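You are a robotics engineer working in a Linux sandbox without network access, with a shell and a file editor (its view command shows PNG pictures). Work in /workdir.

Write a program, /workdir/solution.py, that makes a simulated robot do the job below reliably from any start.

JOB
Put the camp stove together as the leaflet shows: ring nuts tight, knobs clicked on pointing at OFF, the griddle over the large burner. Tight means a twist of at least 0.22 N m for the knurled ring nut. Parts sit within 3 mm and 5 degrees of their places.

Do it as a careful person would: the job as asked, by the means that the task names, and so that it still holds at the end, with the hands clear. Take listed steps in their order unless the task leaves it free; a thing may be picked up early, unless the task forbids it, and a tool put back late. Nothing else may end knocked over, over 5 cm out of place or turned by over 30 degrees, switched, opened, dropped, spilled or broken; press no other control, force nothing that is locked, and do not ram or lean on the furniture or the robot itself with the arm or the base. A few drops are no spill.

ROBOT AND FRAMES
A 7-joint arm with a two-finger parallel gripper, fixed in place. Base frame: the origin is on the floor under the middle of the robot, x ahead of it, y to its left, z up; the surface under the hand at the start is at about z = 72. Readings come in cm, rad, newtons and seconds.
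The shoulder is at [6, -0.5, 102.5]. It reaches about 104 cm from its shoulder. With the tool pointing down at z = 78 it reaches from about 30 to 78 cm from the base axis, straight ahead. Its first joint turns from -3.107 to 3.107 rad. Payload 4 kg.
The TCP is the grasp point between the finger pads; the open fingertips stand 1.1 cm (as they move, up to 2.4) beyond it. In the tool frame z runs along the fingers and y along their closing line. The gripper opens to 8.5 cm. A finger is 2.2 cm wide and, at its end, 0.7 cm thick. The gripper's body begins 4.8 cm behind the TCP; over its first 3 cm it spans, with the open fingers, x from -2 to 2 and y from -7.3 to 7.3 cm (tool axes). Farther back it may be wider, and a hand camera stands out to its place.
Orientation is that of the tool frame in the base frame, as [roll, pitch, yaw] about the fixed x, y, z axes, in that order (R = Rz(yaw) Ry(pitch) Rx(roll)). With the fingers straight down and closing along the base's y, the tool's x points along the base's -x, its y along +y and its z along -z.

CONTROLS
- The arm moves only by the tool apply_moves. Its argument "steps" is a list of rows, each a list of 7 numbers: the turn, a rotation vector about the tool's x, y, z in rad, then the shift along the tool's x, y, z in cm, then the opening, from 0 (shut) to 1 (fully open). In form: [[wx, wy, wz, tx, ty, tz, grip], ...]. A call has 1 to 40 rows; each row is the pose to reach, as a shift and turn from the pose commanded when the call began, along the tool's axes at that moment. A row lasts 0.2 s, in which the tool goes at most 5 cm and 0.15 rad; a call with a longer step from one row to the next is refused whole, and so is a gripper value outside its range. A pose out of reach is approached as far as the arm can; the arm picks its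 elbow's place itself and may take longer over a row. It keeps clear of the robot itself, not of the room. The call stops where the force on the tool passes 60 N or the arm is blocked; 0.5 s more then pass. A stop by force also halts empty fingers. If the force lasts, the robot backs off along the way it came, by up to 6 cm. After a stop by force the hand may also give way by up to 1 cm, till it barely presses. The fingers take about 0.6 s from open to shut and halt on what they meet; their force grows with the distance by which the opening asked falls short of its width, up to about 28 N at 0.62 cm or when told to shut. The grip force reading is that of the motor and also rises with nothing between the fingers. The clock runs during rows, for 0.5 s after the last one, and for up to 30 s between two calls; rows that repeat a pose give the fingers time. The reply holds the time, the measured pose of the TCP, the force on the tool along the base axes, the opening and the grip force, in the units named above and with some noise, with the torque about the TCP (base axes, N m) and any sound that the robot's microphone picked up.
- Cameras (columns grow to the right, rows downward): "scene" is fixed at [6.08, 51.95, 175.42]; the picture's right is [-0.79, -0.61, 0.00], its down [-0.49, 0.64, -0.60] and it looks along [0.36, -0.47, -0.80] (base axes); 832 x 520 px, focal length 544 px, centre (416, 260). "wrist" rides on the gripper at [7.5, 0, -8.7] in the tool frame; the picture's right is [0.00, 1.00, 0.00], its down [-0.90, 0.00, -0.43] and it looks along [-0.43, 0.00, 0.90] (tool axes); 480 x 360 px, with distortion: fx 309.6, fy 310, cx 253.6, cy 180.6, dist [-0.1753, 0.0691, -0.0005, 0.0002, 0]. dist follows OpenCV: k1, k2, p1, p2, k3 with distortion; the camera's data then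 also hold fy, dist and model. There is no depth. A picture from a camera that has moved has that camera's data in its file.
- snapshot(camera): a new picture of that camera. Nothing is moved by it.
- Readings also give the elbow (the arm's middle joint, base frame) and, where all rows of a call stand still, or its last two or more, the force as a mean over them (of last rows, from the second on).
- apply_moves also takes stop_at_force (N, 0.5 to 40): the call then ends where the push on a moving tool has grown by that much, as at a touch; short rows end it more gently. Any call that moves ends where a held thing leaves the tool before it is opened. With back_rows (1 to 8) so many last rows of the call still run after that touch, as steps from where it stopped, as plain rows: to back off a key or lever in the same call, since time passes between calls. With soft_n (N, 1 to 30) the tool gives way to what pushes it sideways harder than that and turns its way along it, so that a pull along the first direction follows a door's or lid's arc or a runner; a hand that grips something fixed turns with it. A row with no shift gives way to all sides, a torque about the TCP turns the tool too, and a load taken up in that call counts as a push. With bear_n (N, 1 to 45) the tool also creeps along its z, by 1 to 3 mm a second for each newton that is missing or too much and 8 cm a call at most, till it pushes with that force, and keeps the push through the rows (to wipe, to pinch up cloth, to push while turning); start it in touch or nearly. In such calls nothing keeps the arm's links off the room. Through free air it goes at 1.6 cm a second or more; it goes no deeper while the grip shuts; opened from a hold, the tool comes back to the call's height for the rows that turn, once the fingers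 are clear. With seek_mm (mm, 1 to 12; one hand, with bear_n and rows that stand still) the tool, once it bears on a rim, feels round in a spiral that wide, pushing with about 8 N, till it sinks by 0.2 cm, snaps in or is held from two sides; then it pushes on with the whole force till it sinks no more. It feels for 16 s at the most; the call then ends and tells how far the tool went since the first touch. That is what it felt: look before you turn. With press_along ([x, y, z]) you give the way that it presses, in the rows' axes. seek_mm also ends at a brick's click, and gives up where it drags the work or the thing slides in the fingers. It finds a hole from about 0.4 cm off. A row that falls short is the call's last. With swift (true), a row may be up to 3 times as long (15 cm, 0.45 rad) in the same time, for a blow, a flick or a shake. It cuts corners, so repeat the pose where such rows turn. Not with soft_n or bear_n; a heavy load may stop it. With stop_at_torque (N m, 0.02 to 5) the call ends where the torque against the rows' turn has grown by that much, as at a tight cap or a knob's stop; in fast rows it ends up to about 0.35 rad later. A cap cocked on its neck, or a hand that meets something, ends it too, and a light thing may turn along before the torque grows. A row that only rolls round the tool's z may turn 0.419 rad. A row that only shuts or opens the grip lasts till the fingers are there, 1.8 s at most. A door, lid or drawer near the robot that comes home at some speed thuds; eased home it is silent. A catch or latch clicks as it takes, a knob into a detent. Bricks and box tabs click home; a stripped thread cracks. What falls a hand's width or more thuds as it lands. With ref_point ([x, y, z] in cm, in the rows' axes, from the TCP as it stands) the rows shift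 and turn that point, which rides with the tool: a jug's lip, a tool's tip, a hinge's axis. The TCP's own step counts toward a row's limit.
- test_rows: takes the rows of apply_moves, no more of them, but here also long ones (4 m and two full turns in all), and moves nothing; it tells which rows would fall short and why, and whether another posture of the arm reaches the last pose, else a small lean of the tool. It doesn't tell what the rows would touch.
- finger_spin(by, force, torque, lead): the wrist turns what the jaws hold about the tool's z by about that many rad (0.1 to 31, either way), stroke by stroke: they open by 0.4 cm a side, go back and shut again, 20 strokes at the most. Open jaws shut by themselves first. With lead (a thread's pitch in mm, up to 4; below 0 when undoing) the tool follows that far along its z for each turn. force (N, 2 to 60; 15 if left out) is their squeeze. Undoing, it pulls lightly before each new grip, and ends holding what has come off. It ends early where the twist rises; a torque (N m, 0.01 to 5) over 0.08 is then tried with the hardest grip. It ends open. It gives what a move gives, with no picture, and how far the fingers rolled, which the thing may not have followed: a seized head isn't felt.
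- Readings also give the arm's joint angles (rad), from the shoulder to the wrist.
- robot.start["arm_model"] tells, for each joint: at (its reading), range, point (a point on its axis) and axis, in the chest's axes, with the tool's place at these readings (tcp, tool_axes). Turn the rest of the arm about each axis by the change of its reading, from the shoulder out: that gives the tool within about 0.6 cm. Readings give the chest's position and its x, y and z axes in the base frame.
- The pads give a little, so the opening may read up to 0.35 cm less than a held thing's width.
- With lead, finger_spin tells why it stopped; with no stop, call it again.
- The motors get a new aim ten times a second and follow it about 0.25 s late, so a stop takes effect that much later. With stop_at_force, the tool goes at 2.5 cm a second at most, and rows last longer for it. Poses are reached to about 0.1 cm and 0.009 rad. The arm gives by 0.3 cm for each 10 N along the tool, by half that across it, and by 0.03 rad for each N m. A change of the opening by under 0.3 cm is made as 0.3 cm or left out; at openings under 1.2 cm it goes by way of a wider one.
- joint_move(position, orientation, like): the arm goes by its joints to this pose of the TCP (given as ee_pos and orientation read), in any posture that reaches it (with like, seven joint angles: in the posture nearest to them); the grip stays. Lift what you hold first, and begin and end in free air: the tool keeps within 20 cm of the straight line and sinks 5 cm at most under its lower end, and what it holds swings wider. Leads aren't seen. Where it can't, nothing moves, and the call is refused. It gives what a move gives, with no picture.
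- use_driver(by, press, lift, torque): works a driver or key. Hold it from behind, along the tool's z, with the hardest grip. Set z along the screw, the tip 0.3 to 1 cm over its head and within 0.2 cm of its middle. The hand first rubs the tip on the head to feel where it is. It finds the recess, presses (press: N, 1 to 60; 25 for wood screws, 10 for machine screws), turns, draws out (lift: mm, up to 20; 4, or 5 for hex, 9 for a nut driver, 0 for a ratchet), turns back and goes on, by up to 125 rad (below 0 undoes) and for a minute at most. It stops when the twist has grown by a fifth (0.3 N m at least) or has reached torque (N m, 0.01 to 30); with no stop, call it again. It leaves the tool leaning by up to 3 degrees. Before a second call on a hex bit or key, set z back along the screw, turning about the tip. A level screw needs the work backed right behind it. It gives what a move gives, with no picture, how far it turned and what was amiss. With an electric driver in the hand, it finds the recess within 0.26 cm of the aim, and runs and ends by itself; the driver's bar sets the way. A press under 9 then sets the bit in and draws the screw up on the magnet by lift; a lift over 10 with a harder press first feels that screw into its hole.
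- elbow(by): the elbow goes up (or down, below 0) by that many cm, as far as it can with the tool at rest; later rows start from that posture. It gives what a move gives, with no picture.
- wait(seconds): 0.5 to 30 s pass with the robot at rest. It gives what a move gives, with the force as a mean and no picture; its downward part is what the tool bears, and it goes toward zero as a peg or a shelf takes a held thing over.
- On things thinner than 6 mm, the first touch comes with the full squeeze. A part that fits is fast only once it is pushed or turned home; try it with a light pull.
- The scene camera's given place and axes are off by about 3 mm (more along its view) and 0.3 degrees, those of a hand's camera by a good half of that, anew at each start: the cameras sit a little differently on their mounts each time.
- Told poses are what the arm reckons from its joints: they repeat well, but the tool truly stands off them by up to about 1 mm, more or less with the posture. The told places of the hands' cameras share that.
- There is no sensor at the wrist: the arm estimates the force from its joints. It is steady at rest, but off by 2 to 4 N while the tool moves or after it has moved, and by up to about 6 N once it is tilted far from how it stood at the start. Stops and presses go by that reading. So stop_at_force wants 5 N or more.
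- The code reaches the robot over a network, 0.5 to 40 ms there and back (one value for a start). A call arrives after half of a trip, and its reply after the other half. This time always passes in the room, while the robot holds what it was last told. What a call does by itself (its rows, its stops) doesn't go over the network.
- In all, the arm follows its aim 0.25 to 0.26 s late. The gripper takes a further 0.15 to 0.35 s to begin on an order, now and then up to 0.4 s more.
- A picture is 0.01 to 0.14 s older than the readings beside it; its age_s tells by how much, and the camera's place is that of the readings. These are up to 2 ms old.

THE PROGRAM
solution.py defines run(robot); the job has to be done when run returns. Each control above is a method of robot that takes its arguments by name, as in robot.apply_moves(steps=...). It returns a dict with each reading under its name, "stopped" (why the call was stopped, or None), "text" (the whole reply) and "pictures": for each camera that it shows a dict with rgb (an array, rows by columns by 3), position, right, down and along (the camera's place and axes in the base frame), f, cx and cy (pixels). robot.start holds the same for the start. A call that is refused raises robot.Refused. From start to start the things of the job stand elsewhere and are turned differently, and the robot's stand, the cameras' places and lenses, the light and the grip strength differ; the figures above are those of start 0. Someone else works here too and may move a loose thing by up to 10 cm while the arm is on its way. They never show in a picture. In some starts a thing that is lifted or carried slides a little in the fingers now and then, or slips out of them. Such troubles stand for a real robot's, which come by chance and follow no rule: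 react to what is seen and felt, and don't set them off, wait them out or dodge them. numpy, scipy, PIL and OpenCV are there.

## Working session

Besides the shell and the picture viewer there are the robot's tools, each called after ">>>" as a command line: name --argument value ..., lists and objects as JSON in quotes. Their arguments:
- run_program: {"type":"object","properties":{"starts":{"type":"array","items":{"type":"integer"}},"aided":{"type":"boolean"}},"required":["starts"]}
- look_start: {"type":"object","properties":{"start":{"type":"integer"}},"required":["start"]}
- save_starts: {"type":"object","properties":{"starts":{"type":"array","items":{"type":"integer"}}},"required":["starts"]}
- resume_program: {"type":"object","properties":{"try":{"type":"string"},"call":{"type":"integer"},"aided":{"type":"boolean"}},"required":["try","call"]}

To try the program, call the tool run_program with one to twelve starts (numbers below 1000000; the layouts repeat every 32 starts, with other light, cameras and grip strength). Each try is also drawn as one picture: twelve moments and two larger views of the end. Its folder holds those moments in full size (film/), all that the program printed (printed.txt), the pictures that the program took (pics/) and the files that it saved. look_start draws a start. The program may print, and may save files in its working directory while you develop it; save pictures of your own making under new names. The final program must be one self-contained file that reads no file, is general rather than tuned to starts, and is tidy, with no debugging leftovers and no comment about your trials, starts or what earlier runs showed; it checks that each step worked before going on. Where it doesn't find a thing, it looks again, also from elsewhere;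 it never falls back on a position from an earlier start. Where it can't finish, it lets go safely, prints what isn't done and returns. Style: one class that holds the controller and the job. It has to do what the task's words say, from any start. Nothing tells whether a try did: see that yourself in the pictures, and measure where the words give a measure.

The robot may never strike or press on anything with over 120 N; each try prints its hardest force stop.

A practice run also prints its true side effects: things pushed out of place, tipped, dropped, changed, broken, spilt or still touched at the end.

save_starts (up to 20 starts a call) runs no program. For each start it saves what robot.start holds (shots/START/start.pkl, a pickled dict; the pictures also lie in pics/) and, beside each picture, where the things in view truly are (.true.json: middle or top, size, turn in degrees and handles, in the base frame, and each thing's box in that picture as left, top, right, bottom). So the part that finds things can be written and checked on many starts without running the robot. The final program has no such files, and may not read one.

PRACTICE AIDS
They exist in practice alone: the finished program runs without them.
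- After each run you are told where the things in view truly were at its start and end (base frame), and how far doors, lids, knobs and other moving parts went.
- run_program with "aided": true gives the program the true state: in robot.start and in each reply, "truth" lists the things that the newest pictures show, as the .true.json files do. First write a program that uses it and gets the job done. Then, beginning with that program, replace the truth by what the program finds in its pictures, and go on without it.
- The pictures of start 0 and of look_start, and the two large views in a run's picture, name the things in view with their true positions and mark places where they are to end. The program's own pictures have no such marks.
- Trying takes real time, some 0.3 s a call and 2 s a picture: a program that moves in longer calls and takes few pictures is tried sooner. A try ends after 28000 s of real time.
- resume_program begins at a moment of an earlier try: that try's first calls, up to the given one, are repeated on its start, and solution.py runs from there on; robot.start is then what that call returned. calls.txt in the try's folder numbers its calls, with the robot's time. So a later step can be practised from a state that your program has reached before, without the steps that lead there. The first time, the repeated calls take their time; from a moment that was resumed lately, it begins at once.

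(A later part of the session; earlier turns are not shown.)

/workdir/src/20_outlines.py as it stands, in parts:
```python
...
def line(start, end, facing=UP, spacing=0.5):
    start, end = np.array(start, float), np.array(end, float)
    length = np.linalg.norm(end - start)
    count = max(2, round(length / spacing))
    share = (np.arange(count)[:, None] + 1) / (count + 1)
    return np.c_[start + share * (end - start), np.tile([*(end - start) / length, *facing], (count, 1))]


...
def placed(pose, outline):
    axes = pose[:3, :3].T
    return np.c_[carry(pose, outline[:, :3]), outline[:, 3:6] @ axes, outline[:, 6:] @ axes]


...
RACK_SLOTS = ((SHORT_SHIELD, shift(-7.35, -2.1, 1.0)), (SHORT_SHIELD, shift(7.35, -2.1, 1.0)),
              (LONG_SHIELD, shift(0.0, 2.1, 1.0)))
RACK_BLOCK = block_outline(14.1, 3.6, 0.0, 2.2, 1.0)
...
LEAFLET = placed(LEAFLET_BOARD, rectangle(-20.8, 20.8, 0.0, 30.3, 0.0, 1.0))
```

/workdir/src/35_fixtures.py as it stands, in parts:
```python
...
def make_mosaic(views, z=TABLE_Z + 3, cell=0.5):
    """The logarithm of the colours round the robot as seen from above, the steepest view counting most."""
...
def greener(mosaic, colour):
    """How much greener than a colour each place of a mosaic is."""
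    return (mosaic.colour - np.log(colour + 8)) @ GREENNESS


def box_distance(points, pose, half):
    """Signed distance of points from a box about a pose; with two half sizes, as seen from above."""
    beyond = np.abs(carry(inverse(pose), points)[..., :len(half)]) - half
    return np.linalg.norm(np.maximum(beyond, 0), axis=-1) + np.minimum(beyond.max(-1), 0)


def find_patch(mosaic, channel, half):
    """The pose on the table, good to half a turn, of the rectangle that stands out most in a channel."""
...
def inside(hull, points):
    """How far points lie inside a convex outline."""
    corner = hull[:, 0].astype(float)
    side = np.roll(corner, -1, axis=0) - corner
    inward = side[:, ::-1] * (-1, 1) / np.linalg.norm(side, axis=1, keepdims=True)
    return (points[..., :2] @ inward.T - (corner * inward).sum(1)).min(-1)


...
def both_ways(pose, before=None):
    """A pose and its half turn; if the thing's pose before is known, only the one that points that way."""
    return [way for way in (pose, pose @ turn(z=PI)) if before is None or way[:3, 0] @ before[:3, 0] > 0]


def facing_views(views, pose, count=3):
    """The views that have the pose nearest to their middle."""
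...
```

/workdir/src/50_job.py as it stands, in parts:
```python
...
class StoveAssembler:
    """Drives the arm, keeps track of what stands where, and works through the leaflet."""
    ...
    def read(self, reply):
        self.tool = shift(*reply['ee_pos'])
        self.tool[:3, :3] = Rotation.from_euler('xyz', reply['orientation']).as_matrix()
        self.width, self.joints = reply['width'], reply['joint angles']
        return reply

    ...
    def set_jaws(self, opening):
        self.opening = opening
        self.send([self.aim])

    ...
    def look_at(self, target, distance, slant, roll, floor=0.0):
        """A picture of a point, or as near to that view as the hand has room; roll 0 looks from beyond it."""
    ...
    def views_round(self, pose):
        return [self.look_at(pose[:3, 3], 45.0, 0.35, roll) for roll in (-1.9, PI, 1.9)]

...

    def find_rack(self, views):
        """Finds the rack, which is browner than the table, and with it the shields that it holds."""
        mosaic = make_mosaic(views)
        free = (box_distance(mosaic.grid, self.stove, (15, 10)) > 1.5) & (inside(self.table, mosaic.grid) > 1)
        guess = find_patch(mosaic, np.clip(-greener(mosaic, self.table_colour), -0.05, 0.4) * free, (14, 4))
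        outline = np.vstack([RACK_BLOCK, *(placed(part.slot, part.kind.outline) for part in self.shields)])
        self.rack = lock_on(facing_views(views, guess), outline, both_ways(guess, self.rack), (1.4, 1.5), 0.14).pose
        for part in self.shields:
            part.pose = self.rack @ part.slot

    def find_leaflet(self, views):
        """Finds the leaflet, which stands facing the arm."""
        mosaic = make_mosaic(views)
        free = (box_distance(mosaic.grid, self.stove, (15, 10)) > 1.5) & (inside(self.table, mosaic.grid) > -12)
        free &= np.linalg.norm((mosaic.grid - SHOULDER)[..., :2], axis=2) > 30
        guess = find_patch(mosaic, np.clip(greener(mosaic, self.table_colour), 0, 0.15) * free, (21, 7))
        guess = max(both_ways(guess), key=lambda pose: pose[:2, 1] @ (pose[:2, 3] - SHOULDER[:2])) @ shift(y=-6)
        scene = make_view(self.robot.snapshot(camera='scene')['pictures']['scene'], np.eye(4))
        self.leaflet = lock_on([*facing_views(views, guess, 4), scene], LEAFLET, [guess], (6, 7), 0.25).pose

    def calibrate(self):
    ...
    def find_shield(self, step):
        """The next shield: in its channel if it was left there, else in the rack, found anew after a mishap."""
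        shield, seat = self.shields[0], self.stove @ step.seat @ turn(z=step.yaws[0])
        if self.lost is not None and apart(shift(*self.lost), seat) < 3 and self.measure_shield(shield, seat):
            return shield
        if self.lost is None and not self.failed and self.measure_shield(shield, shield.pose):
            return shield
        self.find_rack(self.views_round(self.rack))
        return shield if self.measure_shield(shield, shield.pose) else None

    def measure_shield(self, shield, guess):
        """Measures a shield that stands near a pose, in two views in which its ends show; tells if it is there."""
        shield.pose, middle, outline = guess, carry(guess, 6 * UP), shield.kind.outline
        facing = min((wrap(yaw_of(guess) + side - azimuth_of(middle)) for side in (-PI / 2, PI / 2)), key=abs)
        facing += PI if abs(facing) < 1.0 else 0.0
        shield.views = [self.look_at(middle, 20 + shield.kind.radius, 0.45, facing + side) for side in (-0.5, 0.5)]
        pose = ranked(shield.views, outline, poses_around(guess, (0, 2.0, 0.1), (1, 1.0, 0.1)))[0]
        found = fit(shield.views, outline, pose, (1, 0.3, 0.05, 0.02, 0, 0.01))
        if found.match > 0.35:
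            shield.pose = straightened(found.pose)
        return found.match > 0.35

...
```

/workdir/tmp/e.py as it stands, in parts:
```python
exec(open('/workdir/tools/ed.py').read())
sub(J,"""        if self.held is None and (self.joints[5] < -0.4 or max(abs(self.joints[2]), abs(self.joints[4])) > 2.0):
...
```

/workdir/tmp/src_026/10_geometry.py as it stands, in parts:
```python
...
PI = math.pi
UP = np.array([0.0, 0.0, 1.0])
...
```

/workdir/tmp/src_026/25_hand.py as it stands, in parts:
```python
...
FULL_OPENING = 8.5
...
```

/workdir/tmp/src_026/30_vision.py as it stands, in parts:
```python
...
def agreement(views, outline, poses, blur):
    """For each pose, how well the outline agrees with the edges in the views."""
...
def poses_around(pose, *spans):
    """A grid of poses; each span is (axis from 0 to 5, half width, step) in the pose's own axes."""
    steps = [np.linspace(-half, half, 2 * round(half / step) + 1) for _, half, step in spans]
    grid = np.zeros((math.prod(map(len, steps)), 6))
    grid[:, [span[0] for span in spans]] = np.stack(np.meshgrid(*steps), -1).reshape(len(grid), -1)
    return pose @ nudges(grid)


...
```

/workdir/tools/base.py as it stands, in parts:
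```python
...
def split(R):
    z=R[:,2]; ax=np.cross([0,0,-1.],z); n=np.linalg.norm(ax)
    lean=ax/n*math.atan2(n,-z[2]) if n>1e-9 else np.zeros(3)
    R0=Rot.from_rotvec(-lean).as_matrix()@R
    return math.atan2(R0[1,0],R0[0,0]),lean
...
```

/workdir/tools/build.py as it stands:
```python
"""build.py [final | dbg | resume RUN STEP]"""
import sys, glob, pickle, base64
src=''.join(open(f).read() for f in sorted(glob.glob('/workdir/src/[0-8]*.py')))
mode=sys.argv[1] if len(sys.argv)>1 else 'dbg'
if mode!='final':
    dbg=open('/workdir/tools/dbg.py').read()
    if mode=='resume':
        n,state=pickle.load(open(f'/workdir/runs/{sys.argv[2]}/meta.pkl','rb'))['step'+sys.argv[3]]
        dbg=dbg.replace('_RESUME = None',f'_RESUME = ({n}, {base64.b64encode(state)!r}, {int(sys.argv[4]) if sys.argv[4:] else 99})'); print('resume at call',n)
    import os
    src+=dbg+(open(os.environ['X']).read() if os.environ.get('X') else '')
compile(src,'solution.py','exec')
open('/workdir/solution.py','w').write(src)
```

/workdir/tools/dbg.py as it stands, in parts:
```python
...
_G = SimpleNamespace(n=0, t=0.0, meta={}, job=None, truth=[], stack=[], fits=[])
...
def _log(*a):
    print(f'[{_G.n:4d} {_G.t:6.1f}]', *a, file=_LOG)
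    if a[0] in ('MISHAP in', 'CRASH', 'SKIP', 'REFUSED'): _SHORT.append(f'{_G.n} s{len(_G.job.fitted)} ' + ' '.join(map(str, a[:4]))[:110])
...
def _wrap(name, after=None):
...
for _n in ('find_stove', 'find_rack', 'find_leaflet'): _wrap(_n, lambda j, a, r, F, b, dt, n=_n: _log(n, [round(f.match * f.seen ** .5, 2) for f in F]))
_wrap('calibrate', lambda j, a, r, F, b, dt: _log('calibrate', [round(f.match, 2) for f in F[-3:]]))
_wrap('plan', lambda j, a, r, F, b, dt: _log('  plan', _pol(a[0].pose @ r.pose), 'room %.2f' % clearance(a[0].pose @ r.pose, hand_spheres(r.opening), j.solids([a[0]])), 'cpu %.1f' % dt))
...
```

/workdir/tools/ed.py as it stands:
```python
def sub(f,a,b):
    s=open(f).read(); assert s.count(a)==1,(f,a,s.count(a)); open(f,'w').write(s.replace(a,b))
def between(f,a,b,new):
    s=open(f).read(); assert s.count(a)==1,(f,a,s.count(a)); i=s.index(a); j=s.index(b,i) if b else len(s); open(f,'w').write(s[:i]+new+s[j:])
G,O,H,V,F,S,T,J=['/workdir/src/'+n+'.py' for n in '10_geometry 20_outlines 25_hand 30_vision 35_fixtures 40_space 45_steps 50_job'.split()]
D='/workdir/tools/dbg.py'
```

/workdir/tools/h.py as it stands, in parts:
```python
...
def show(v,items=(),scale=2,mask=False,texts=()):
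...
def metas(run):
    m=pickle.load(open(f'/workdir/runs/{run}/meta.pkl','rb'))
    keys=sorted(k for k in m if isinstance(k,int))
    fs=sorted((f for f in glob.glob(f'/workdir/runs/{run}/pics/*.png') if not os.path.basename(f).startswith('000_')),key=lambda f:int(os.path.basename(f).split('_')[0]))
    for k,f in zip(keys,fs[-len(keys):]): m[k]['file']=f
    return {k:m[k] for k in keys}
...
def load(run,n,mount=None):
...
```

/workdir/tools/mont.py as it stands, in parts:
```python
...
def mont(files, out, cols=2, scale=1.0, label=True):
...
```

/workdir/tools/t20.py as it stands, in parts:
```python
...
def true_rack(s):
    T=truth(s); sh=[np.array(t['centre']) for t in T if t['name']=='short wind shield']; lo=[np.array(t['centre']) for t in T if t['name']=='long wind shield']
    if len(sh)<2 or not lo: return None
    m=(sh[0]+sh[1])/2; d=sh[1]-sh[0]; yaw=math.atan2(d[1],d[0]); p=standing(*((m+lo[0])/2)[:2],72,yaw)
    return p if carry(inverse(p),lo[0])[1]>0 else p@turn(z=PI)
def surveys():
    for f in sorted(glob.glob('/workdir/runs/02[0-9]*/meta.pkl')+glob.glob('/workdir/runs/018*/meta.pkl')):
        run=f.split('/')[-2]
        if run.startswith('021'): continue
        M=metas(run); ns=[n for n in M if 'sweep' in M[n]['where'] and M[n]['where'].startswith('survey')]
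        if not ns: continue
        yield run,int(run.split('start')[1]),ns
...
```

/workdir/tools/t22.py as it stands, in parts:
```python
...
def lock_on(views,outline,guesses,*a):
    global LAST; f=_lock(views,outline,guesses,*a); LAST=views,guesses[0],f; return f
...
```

View /workdir/tmp/a.png

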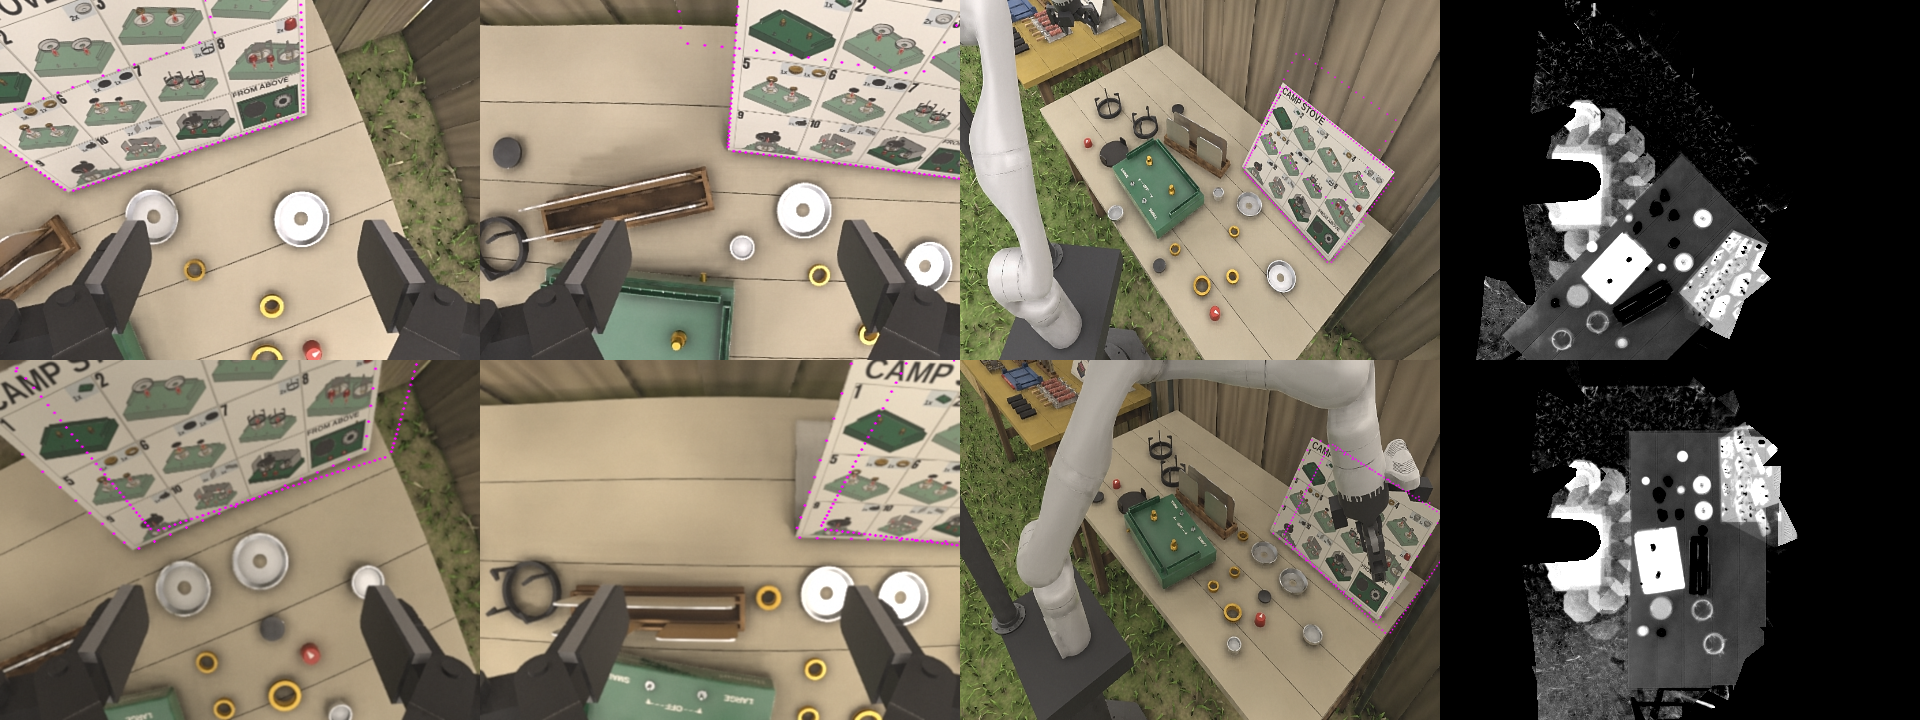

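```bash
cd /workdir; python3 - <<'E'
exec(open('tools/ed.py').read())
sub(J,'''        self.leaflet = lock_on([*facing_views(views, guess, 4), scene], LEAFLET, [guess], (6, 7), 0.25).pose
''','''        views = [*facing_views(views, guess, 4), scene]
        for guesses in ([guess], poses_around(guess, (0, 10, 10), (1, 10, 10), (5, 0.45, 0.45))):
            found = lock_on(views, LEAFLET, guesses, (6, 7), 0.25)
            if found.match > 0.45:
                break
        self.leaflet = found.pose
''')
E
time python3 tools/t22.py 025_start15
cat > tools/t23.py <<'E'
__name__='x'; exec(open('/workdir/tools/t20.py').read())
def ends(length):
    h=length/2; out=[]
    for s in (-1,1):
        out+=[line((s*h,0,3),(s*h,0,8.8),spacing=.4),line((s*h,0,8.8),(s*(h-.35),0,9.65),spacing=.3),line((s*(h-.35),0,9.65),(s*(h-1.2),0,10),spacing=.3)]
    return np.vstack(out)
E=[ends(11),ends(11),ends(25)]
ENDS=np.vstack([placed(slot,e) for (k,slot),e in zip(RACK_SLOTS,E)])
INNER=ENDS[np.abs(ENDS[:,0])<4]
MID=line((-2.2,2.1,11),(2.2,2.1,11),spacing=.2)
res=[]
for run,s,ns in surveys():
    M=metas(run); old=load(run,min(n for n in M if M[n]['state'] and n>45)).job
    V=[load(run,n,old.mount) for n in ns]; C=[load(run,n,old.mount) for n in M if 'calibrate' in M[n]['where']]
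    sv=load(run,min(n for n in M if n>ns[-1]))
    R=old.rack if run!='026_start1' else true_rack(s); row=[]
    for views in (facing_views(V,R,3),facing_views(V,R,6),facing_views(V+C,R,8),[sv]):
        for o in (INNER,MID,np.vstack([INNER,MID])):
            sc=[agreement(views,o,poses_around(p,(0,.6,.15),(1,.6,.15)),1.0).max()/len(views) for p in both_ways(R)]
            row.append(sc[0]-sc[1])
    res.append(row); print(run,np.array(row))
res=np.array(res); print(res.mean(0),res.std(0),res.min(0),res.mean(0)/res.std(0),sep='\n')
E
python3 tools/t23.py | tail -22
```

```text
025_start15 guess [-10.27   2.52] -47 m 0.61 s 0.50 true []
024_start13 [0.28 0.54 0.36 0.14 0.27 0.18 0.23 0.2  0.22 0.46 0.58 0.55]
024_start15 [0.02 0.39 0.17 0.12 0.17 0.14 0.25 0.13 0.21 0.65 0.82 0.71]
024_start2 [ 0.35  0.24  0.35 -0.08  0.42  0.1   0.1   0.32  0.18  0.53  0.47  0.48]
024_start4 [0.27 0.2  0.24 0.23 0.27 0.25 0.34 0.15 0.29 0.34 0.17 0.3 ]
025_start12 [-0.    0.4   0.14  0.13  0.23  0.15  0.24  0.16  0.2   0.64  0.69  0.68]
025_start13 [0.29 0.49 0.37 0.15 0.24 0.18 0.22 0.18 0.2  0.48 0.61 0.56]
025_start15 [0.01 0.28 0.12 0.1  0.11 0.12 0.26 0.09 0.21 0.64 0.82 0.71]
025_start2 [ 0.35  0.25  0.36 -0.07  0.43  0.11  0.1   0.33  0.18  0.53  0.47  0.48]
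026_start1 [ 0.33  0.62  0.48  0.06  0.37  0.17  0.31  0.23  0.31  0.48 -0.08  0.33]
026_start10 [ 0.15 -0.1   0.05 -0.01  0.09  0.03 -0.01  0.06  0.02 -0.17  0.19 -0.01]
026_start11 [-0.06  0.12  0.06  0.08  0.15  0.13  0.32  0.12  0.27  0.48 -0.04  0.3 ]
026_start14 [0.2  0.43 0.29 0.1  0.21 0.15 0.18 0.16 0.18 0.55 0.71 0.58]
026_start16 [0.26 0.5  0.3  0.11 0.3  0.16 0.26 0.25 0.26 0.46 0.23 0.45]
026_start3 [0.36 0.59 0.43 0.18 0.29 0.22 0.16 0.22 0.18 0.51 0.28 0.46]
026_start5 [0.2  0.03 0.16 0.1  0.16 0.12 0.27 0.1  0.22 0.49 0.88 0.65]
026_start6 [ 0.37  0.49  0.43 -0.04  0.55  0.17  0.09  0.42  0.21  0.66  0.46  0.6 ]
026_start7 [-0.1   0.37  0.09  0.06  0.17  0.11  0.16  0.13  0.15  0.58  0.68  0.61]
026_start9 [ 0.21  0.07  0.16  0.15  0.12  0.16  0.29  0.04  0.24  0.27 -0.1   0.22]
[0.2  0.28 0.24 0.1  0.23 0.16 0.24 0.16 0.22 0.46 0.39 0.44]
[0.13 0.2  0.12 0.09 0.11 0.05 0.09 0.09 0.06 0.18 0.32 0.18]
[-0.1  -0.1   0.05 -0.08  0.08  0.03 -0.01  0.04  0.02 -0.17 -0.84 -0.01]
[1.51 1.39 1.99 1.18 2.13 2.84 2.67 1.81 3.85 2.5  1.24 2.49]
real	0m47.837s
user	0m43.464s
sys	0m5.122s
```

```bash
cd /workdir; cat > tools/t24.py <<'E'
exec(open('/workdir/tools/t23.py').read().split('res=[]')[0])
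FULL=np.vstack([placed(slot,k.outline) for k,slot in RACK_SLOTS])
res=[]; ims=[]
for run,s,ns in surveys():
    M=metas(run); n2=[n for n in M if 'measure_shield' in M[n]['where']][:2]
    if not n2 or run=='026_start1': continue
    views=[load(run,n) for n in n2]; R=views[0].job.rack; row=[]
    for o in (INNER,MID,np.vstack([INNER,MID]),np.vstack([ENDS,MID]),FULL):
        sc=[agreement(views,o,poses_around(p,(0,.6,.1),(1,.6,.1)),1.0).max()/len(views) for p in both_ways(R)]
        row.append(sc[0]-sc[1])
    res.append(row)
    if len(res)%8==0: ims+=[show(v,[placed(R,np.vstack([INNER,MID]))],1) for v in views]
res=np.array(res); print(len(res),res.mean(0),res.std(0),res.min(0),res.mean(0)/res.std(0),sep='\n'); mont(ims,'/workdir/tmp/a.png',4,1)
E
python3 tools/t24.py
```

```text
36
[0.52 0.02 0.36 0.22 0.1 ]
[0.14 0.24 0.07 0.05 0.02]
[ 0.11 -0.58  0.11  0.04  0.02]
[3.64 0.06 4.93 4.86 4.15]
```

View /workdir/tmp/a.png

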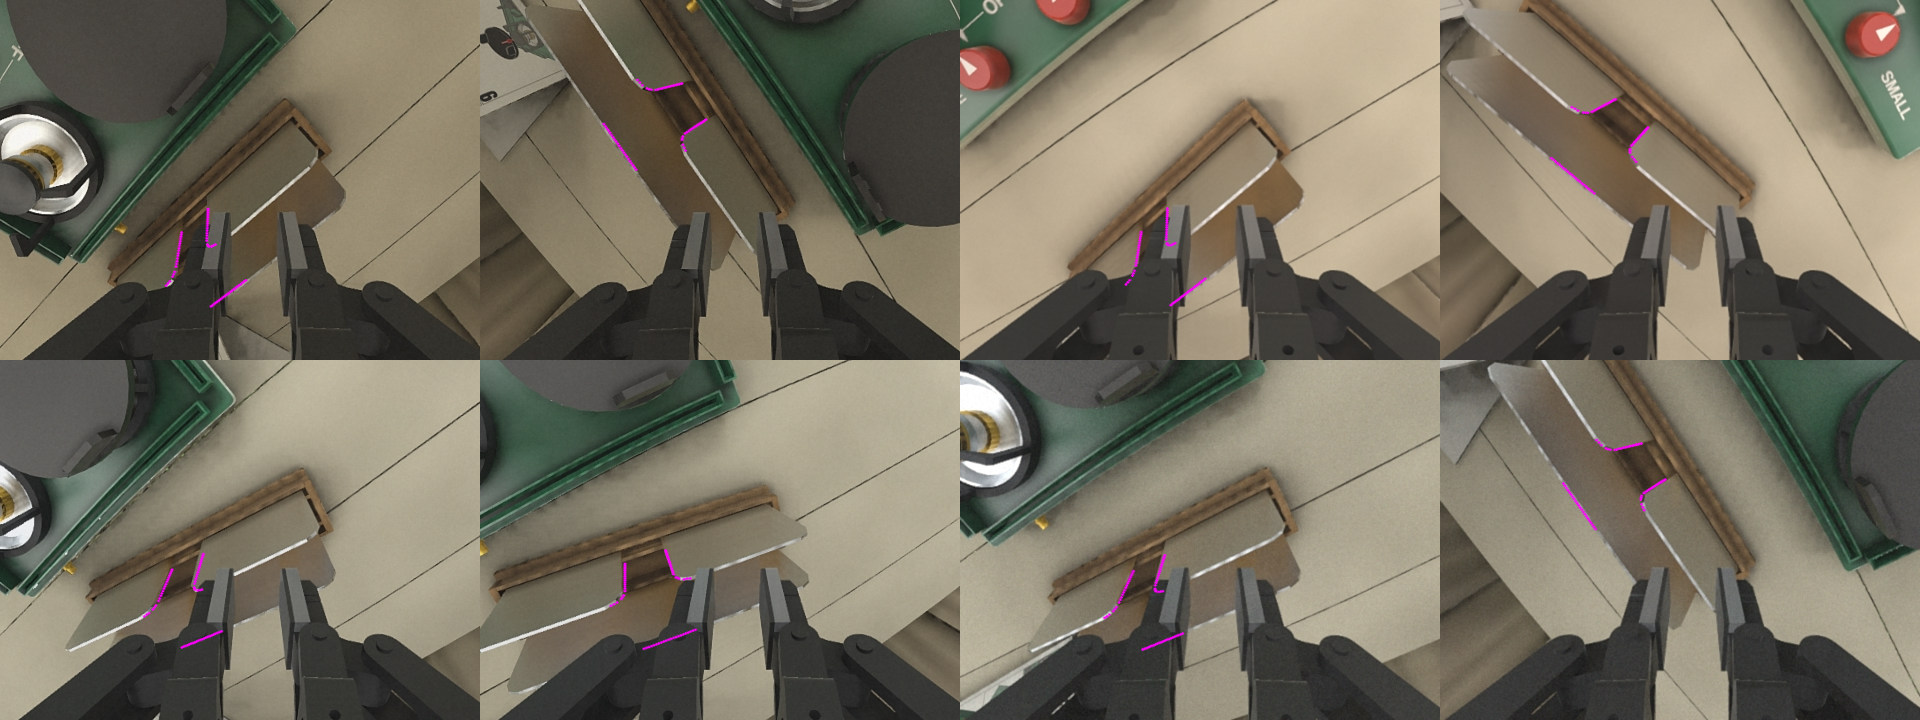

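```bash
cd /workdir; python3 - <<'E'
exec(open('tools/ed.py').read())
between(J,'''    def find_rack(self, views):''','''    def find_leaflet(''','''    def find_rack(self, views):
        """Finds the brown rack and the shields in it; the gap between the short ones tells its front."""
        mosaic = make_mosaic(views)
        free = (box_distance(mosaic.grid, self.stove, (15, 10)) > 1.5) & (inside(self.table, mosaic.grid) > 1)
        guess = find_patch(mosaic, np.clip(-greener(mosaic, self.table_colour), -0.05, 0.4) * free, (14, 4))
        views = facing_views(views, guess)
        shields = np.vstack([placed(part.slot, part.kind.outline) for part in self.shields])
        self.rack = lock_on(views, np.vstack([RACK_BLOCK, shields]), both_ways(guess, self.rack), (1.4, 1.5), 0.14).pose
        if self.rack_is_full():
            self.rack = max(both_ways(self.rack), key=lambda way: agreement(
                views, shields[np.abs(shields[:, 0]) < 3], poses_around(way, (0, 0.6, 0.1), (1, 0.6, 0.1)), 1.0).max())
        for part in self.shields:
            part.pose = self.rack @ part.slot

    def rack_is_full(self):
        return len(self.shields) == len(RACK_SLOTS) and self.lost is None

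''')
between(J,'''        if self.lost is None and not self.failed and self.measure_shield''','''    def measure_shield(''','''        doubtful = self.rack_is_full() or self.lost is not None or self.failed
        if not doubtful and self.measure_shield(shield, shield.pose):
            return shield
        self.opening = FULL_OPENING
        self.find_rack(self.views_round(self.rack))
        return shield if self.measure_shield(shield, shield.pose) else None

''')
sub(J,'''else in the rack, found anew after a mishap."""''','''else in the rack, found anew in case of doubt."""''')
sub(J,"self.look_at(pose[:3, 3], 45.0, 0.35, roll) for roll in (-1.9, PI, 1.9)","self.look_at(pose[:3, 3] + 3 * UP, 36.0, 0.35, roll) for roll in (-1.9, PI, 1.9)")
sub(D,"_wrap('calibrate',","""_agree = agreement
def agreement(views, outline, poses, blur):
    r = _agree(views, outline, poses, blur)
    if len(poses) == 169 and _G.stack[-1:] == ['find_rack']: _log('  gap %.2f' % (r.max() / len(views)))
    return r
_wrap('calibrate',""")
E
cat > tools/x_shield2.py <<'E'
_TIMES = [1.9, 2.1, 2.5, 8.8, 9.5, 10.5]
_G.when = None
_send0 = StoveAssembler.send
def _send1(self, poses, **k):
    held = self.held
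    if held is not None and held.kind.family == 'shield' and len(self.fitted) not in _G.done:
        mode = (len(self.fitted) + int(self.stove[0, 3] * 10)) % 3
        if mode == 0 and 'lower' in _G.stack and 'stop_at_force' in k or mode == 1 and _G.stack[-1] == 'pick':
            _G.done.add(len(self.fitted))
            _send0(self, poses[:3], **k); self.set_jaws(1.3); self.set_jaws(0.0)
            _log('LET GO', held.kind.name, mode, self.tool[:3, 3])
            raise RuntimeError('a move was stopped: test slip')
        if mode == 2 and 'lower' in _G.stack:
            _G.done.add(len(self.fitted)); raise RuntimeError('test: put it back')
    return _send0(self, poses, **k)
_G.done = set()
StoveAssembler.send = _send1
E
X=tools/x_shield2.py python3 tools/build.py dbg
```

```text
(no output)
```

>>> run_program --starts '[1,8,10,17,18,20]' --aided true

```text
start 1: the program ran to its end; ended at 1001 s after 396 calls; force stops 0; side effects: none; picture: runs/027_start1/film.png
truly, at the start (base frame, cm): camp stove body middle [36.8, 31.3, 75.9], turned -44.0 degrees; drip bowl middle [53.6, 57.2, 72.7], turned -67.0 degrees; large burner cup middle [49.1, 1.5, 73.2], turned 30.0 degrees; large flame ring middle [59.0, -4.1, 72.7], turned -106.0 degrees; large burner top middle [1.2, 67.2, 72.6], turned 31.0 degrees; pan support middle [35.1, 60.5, 75.3], turned -122.0 degrees; drip bowl middle [71.8, 19.4, 72.7], turned 123.0 degrees; small burner cup middle [68.3, 30.1, 73.2], turned 168.0 degrees; small flame ring middle [67.5, 9.0, 72.7], turned -30.0 degrees; small burner top middle [61.4, 23.6, 72.6], turned -107.0 degrees; pan support middle [24.1, 73.5, 75.3], turned 8.0 degrees; short wind shield middle [44.2, 45.0, 78.0],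 turned -46.0 degrees; short wind shield middle [54.4, 34.2, 78.0], turned -46.0 degrees; long wind shield middle [52.4, 42.5, 78.0], turned -46.0 degrees; pitta griddle middle [15.0, 42.7, 73.8], turned -42.0 degrees; knurled ring nut middle [53.8, 7.9, 72.5], turned -129.0 degrees
truly, at the end (base frame, cm): camp stove body middle [36.8, 31.3, 75.9], turned -44.0 degrees; drip bowl middle [42.6, 27.1, 77.7], turned -80.0 degrees; pan support middle [42.6, 27.1, 80.3], turned -134.0 degrees; drip bowl middle [32.4, 37.0, 77.7], turned 153.0 degrees; small burner cup middle [42.8, 27.0, 79.8], turned 174.0 degrees; small flame ring middle [42.7, 27.0, 81.2], turned 1.0 degrees; small burner top middle [42.7, 27.0, 82.0], turned -91.0 degrees; pan support middle [32.3, 37.0, 80.3], turned -43.0 degrees; short wind shield middle [45.8, 46.5, 78.6], turned -47.0 degrees; short wind shield middle [54.5, 34.3, 78.0], turned -47.0 degrees; long wind shield middle [52.5, 42.6, 78.0], turned -47.0 degrees; pitta griddle middle [32.2, 37.0, 84.7], turned -43.0 degrees; knurled ring nut middle [42.7, 27.0, 77.8], turned -100.0 degrees; control knob middle [28.3, 28.1, 78.4], turned -44.0 degrees; control knob middle [34.0, 22.6, 78.4], turned -43.0 degrees; slotted shield stand middle [50.8, 41.0, 73.4], turned -47.0 degrees
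Stopped, because no short wind shield was found. Not fitted: short wind shield, short wind shield, long wind shield
83 s2 MISHAP in pick/confirm : the ring nut is not where it was
369 s15 MISHAP in pick : a move was stopped: test slip
fitted 15, 2 notes

start 8: the program ran to its end; ended at 1155 s after 474 calls; force stops 0; side effects: none; picture: runs/027_start8/film.png
truly, at the start (base frame, cm): camp stove body middle [35.1, 42.1, 75.9], turned -45.0 degrees; drip bowl middle [60.0, 58.7, 72.7], turned 4.0 degrees; large burner cup middle [62.0, 11.0, 73.2], turned -180.0 degrees; large flame ring middle [45.3, 13.1, 72.7], turned -167.0 degrees; large burner top middle [7.5, 69.4, 72.6], turned 128.0 degrees; pan support middle [49.3, 72.7, 75.3], turned 47.0 degrees; drip bowl middle [67.6, 24.1, 72.7], turned -146.0 degrees; small burner cup middle [31.6, 23.1, 73.2], turned -95.0 degrees; small flame ring middle [55.3, 16.7, 72.7], turned -14.0 degrees; small burner top middle [61.5, 40.0, 72.6], turned 95.0 degrees; pan support middle [31.0, 74.7, 75.3], turned 106.0 degrees; short wind shield middle [41.7, 57.0, 78.0], turned -46.0 degrees; short wind shield middle [51.9, 46.3, 78.0], turned -46.0 degrees; long wind shield middle [49.8, 54.5, 78.0], turned -46.0 degrees; pitta griddle middle [15.3, 57.5, 73.8], turned 110.0 degrees; knurled ring nut middle [49.6, 23.3, 72.5], turned -31.0 degrees
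truly, at the end (base frame, cm): camp stove body middle [35.1, 42.2, 75.9], turned -45.0 degrees; drip bowl middle [40.8, 37.8, 77.7], turned -2.0 degrees; pan support middle [40.8, 37.9, 80.3], turned -45.0 degrees; drip bowl middle [30.7, 47.9, 77.7], turned -116.0 degrees; small burner cup middle [40.9, 37.8, 79.8], turned -81.0 degrees; small flame ring middle [41.0, 37.7, 81.2], turned 20.0 degrees; small burner top middle [41.0, 37.7, 82.0], turned 153.0 degrees; pan support middle [30.7, 47.9, 80.3], turned 135.0 degrees; short wind shield middle [26.0, 53.2, 82.0], turned 45.0 degrees; short wind shield middle [45.8, 33.4, 82.0], turned 45.0 degrees; long wind shield middle [40.9, 48.0, 82.0], turned -45.0 degrees; pitta griddle middle [30.6, 48.0, 84.7], turned 135.0 degrees; knurled ring nut middle [30.7, 48.0, 77.8], turned -12.0 degrees; control knob middle [26.4, 39.2, 78.4], turned -45.0 degrees; knurled ring nut middle [40.9, 37.8, 77.8], turned -165.0 degrees; control knob middle [32.1, 33.5, 78.4], turned -45.0 degrees
352 s15 MISHAP in put_on/lower : test: put it back
409 s16 MISHAP in put_on/lower/press_down : a move was stopped: test slip
428 s17 MISHAP in pick : a move was stopped: test slip
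fitted 18, 3 notes

start 10: the program ran to its end; ended at 1147 s after 471 calls; force stops 0; side effects: none; picture: runs/027_start10/film.png
truly, at the start (base frame, cm): camp stove body middle [28.2, 31.2, 75.9], turned 137.0 degrees; drip bowl middle [60.9, 31.1, 72.7], turned -24.0 degrees; large burner cup middle [44.9, 18.2, 73.2], turned 5.0 degrees; large flame ring middle [48.7, 1.4, 72.7], turned 114.0 degrees; large burner top middle [5.0, 44.9, 72.6], turned -25.0 degrees; pan support middle [28.3, 61.3, 75.3], turned -44.0 degrees; drip bowl middle [77.1, 22.3, 72.7], turned -42.0 degrees; small burner cup middle [77.9, 8.3, 73.2], turned -16.0 degrees; small flame ring middle [58.7, 19.0, 72.7], turned -99.0 degrees; small burner top middle [67.1, 14.5, 72.6], turned -86.0 degrees; pan support middle [15.8, 71.3, 75.3], turned -28.0 degrees; short wind shield middle [41.7, 53.5, 78.0], turned -33.0 degrees; short wind shield middle [54.1, 45.4, 78.0], turned -33.0 degrees; long wind shield middle [50.2, 53.0, 78.0], turned -33.0 degrees; pitta griddle middle [13.5, 53.5, 73.8], turned -48.0 degrees; knurled ring nut middle [41.0, 9.1, 72.5], turned 113.0 degrees
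truly, at the end (base frame, cm): camp stove body middle [28.1, 31.2, 75.9], turned 137.0 degrees; drip bowl middle [22.3, 35.3, 77.7], turned 11.0 degrees; pan support middle [22.3, 35.3, 80.3], turned -42.0 degrees; drip bowl middle [32.7, 25.7, 77.7], turned -54.0 degrees; small burner cup middle [22.1, 35.4, 79.8], turned 48.0 degrees; small flame ring middle [22.1, 35.4, 81.2], turned -50.0 degrees; small burner top middle [22.1, 35.3, 82.0], turned -40.0 degrees; pan support middle [32.8, 25.7, 80.3], turned -43.0 degrees; short wind shield middle [37.5, 20.7, 82.0], turned 47.0 degrees; short wind shield middle [16.7, 39.8, 82.0], turned 47.0 degrees; long wind shield middle [22.6, 25.2, 82.0], turned -43.0 degrees; pitta griddle middle [32.8, 25.6, 84.7], turned -42.0 degrees; knurled ring nut middle [22.2, 35.4, 77.8], turned 159.0 degrees; control knob middle [30.8, 40.0, 78.4], turned 137.0 degrees; control knob middle [36.6, 34.5, 78.4], turned 137.0 degrees
351 s15 MISHAP in put_on/lower : test: put it back
407 s16 MISHAP in put_on/lower/press_down : a move was stopped: test slip
426 s17 MISHAP in pick : a move was stopped: test slip
fitted 18, 3 notes

start 17: the program ran to its end; ended at 1307 s after 416 calls; force stops 0; side effects: none; picture: runs/027_start17/film.png
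truly, at the start (base frame, cm): camp stove body middle [31.5, 38.6, 75.9], turned -45.0 degrees; drip bowl middle [58.8, 33.9, 72.7], turned -11.0 degrees; large burner cup middle [46.4, 11.1, 73.2], turned 45.0 degrees; large flame ring middle [49.5, 1.8, 72.7], turned 132.0 degrees; large burner top middle [31.7, 69.9, 72.6], turned -145.0 degrees; pan support middle [22.2, 63.9, 75.3], turned -51.0 degrees; drip bowl middle [72.2, 16.7, 72.7], turned -63.0 degrees; small burner cup middle [57.8, -5.9, 73.2], turned 73.0 degrees; small flame ring middle [55.0, 20.3, 72.7], turned -51.0 degrees; small burner top middle [65.4, 7.9, 72.6], turned 58.0 degrees; pan support middle [10.1, 77.4, 75.3], turned -154.0 degrees; short wind shield middle [38.5, 56.3, 78.0], turned -43.0 degrees; short wind shield middle [49.3, 46.2, 78.0], turned -43.0 degrees; long wind shield middle [46.8, 54.4, 78.0], turned -43.0 degrees; pitta griddle middle [8.5, 56.6, 73.8], turned -113.0 degrees; knurled ring nut middle [30.2, 20.4, 72.5], turned -34.0 degrees
truly, at the end (base frame, cm): camp stove body middle [31.8, 38.0, 75.9], turned -46.0 degrees; drip bowl middle [37.5, 33.6, 77.7], turned -55.0 degrees; large burner cup middle [46.4, 11.1, 73.2], turned 45.0 degrees; large flame ring middle [49.5, 1.8, 72.7], turned 132.0 degrees; large burner top middle [31.7, 69.9, 72.6], turned -145.0 degrees; pan support middle [22.2, 63.9, 75.3], turned -51.0 degrees; drip bowl middle [27.6, 43.9, 77.7], turned -20.0 degrees; small burner cup middle [57.8, -5.9, 73.2], turned 73.0 degrees; small flame ring middle [55.0, 20.3, 72.7], turned -51.0 degrees; small burner top middle [65.4, 7.9, 72.6], turned 58.0 degrees; pan support middle [10.1, 77.4, 75.3], turned -154.0 degrees; short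 wind shield middle [38.5, 56.3, 78.0], turned -43.0 degrees; short wind shield middle [49.3, 46.2, 78.0], turned -43.0 degrees; long wind shield middle [46.8, 54.4, 78.0], turned -43.0 degrees; pitta griddle middle [8.5, 56.6, 73.8], turned -113.0 degrees; knurled ring nut middle [37.6, 33.6, 77.8], turned -31.0 degrees
Stopped, because no ring nut was found. Not fitted: ring nut, large burner cup, small burner cup, large flame ring, small flame ring, large burner top, small burner top, pan support, pan support, knob, knob, griddle, short wind shield, short wind shield, long wind shield
133 s3 MISHAP in put_on/tighten : the arm fell short of a pose
158 s3 MISHAP in pick : a move was stopped: stopped in row 5: the held thing left the tool; the commanded pose is now
183 s3 MISHAP in pick : a move was stopped: stopped in row 6: the held thing left the tool; the commanded pose is now
208 s3 MISHAP in pick : a move was stopped: stopped in row 6: the held thing left the tool; the commanded pose is now
233 s3 MISHAP in pick : a move was stopped: stopped in row 5: the held thing left the tool; the commanded pose is now
fitted 3, 10 notes

start 18: the program ran to its end; ended at 1225 s after 500 calls; force stops 0; side effects: none; picture: runs/027_start18/film.png
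truly, at the start (base frame, cm): camp stove body middle [38.6, 38.6, 75.9], turned -45.0 degrees; drip bowl middle [66.9, 32.6, 72.7], turned -38.0 degrees; large burner cup middle [54.3, 14.8, 73.2], turned 50.0 degrees; large flame ring middle [59.0, 1.4, 72.7], turned -111.0 degrees; large burner top middle [8.1, 68.1, 72.6], turned -126.0 degrees; pan support middle [39.8, 71.3, 75.3], turned 79.0 degrees; drip bowl middle [78.8, 19.1, 72.7], turned 159.0 degrees; small flame ring middle [59.4, 20.3, 72.7], turned 172.0 degrees; small burner top middle [51.3, 4.5, 72.6], turned 36.0 degrees; pan support middle [18.9, 80.7, 75.3], turned -65.0 degrees; short wind shield middle [45.2, 53.8, 78.0], turned -47.0 degrees; short wind shield middle [55.2, 42.9, 78.0], turned -47.0 degrees; long wind shield middle [53.3, 51.2, 78.0], turned -47.0 degrees; pitta griddle middle [19.9, 55.5, 73.8], turned -29.0 degrees; knurled ring nut middle [44.8, 12.6, 72.5], turned -164.0 degrees; control knob middle [73.7, 4.9, 73.1], turned 165.0 degrees
truly, at the end (base frame, cm): camp stove body middle [38.6, 38.6, 75.9], turned -45.0 degrees; drip bowl middle [34.2, 44.4, 77.7], turned 138.0 degrees; pan support middle [44.5, 34.3, 80.3], turned 45.0 degrees; drip bowl middle [44.4, 34.3, 77.7], turned 173.0 degrees; small burner cup middle [44.4, 34.2, 79.8], turned -95.0 degrees; small flame ring middle [44.3, 34.2, 81.2], turned -172.0 degrees; small burner top middle [44.3, 34.2, 82.0], turned 66.0 degrees; pan support middle [34.1, 44.3, 80.3], turned -47.0 degrees; short wind shield middle [29.8, 49.4, 82.0], turned 45.0 degrees; short wind shield middle [51.8, 39.9, 77.8], turned -48.0 degrees; long wind shield middle [52.4, 50.4, 78.0], turned -48.0 degrees; pitta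 griddle middle [34.2, 44.4, 84.7], turned -45.0 degrees; knurled ring nut middle [44.4, 34.2, 77.8], turned 177.0 degrees; control knob middle [35.6, 30.0, 78.4], turned -45.0 degrees; knurled ring nut middle [34.2, 44.4, 77.8], turned 28.0 degrees; control knob middle [30.0, 35.7, 78.4], turned -45.0 degrees
Stopped, because no short wind shield was found. Not fitted: short wind shield, long wind shield
71 s0 MISHAP in put_on/lower/check_hold : the drip bowl has slipped out
436 s15 MISHAP in put_on/lower/press_down : a move was stopped: test slip
455 s16 MISHAP in pick : a move was stopped: test slip
486 s16 MISHAP in pick : the fingers did not close on the short wind shield
fitted 16, 4 notes

start 20: the program ran to its end; ended at 1052 s after 418 calls; force stops 0; side effects: none; picture: runs/027_start20/film.png
truly, at the start (base frame, cm): camp stove body middle [38.0, -3.6, 75.9], turned 86.0 degrees; drip bowl middle [59.6, -28.1, 72.7], turned -73.0 degrees; large burner cup middle [42.8, -57.6, 73.2], turned 9.0 degrees; large flame ring middle [36.2, -38.3, 72.7], turned 6.0 degrees; large burner top middle [44.8, 35.4, 72.6], turned -88.0 degrees; pan support middle [57.0, 18.5, 75.3], turned -90.0 degrees; drip bowl middle [56.9, -51.9, 72.7], turned 105.0 degrees; small burner cup middle [44.8, -34.9, 73.2], turned -76.0 degrees; small flame ring middle [33.7, -30.6, 72.7], turned -110.0 degrees; small burner top middle [33.8, -49.4, 72.6], turned -44.0 degrees; pan support middle [57.3, 34.6, 75.3], turned -120.0 degrees; short wind shield middle [60.0, 3.3, 78.0], turned -65.0 degrees; short wind shield middle [66.3, -10.1, 78.0], turned -65.0 degrees; long wind shield middle [66.9, -1.7, 78.0], turned -65.0 degrees; pitta griddle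 middle [40.5, 21.0, 73.8], turned -89.0 degrees; knurled ring nut middle [37.1, -24.1, 72.5], turned 26.0 degrees
truly, at the end (base frame, cm): camp stove body middle [38.0, -3.6, 75.9], turned 86.0 degrees; drip bowl middle [37.5, 3.7, 77.7], turned -32.0 degrees; large burner cup middle [36.5, -10.7, 79.8], turned 51.0 degrees; pan support middle [36.6, -10.6, 80.3], turned 176.0 degrees; drip bowl middle [36.5, -10.7, 77.7], turned 85.0 degrees; small burner cup middle [37.6, 3.7, 79.8], turned -20.0 degrees; small flame ring middle [37.6, 3.8, 81.2], turned -59.0 degrees; small burner top middle [37.7, 3.8, 82.0], turned 27.0 degrees; pan support middle [37.5, 3.8, 80.3], turned -94.0 degrees; short wind shield middle [56.2, 0.9, 73.7], turned -65.0 degrees; short wind shield middle [66.6, -9.9, 78.0], turned -65.0 degrees; long wind shield middle [67.4, -1.4, 78.0], turned -65.0 degrees; pitta griddle middle [36.6, -10.7, 84.7], turned 85.0 degrees; knurled ring nut middle [37.5, 3.7, 77.8], turned 84.0 degrees; control knob middle [45.9, -8.1, 78.4], turned 84.0 degrees; knurled ring nut middle [36.5, -10.7, 77.8], turned -105.0 degrees
Stopped, because no short wind shield was found. Not fitted: short wind shield, short wind shield, long wind shield
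356 s15 MISHAP in pick : a move was stopped: test slip
387 s15 MISHAP in pick : the fingers did not close on the short wind shield
405 s15 MISHAP in pick : the fingers did not close on the short wind shield
fitted 15, 3 notes
```

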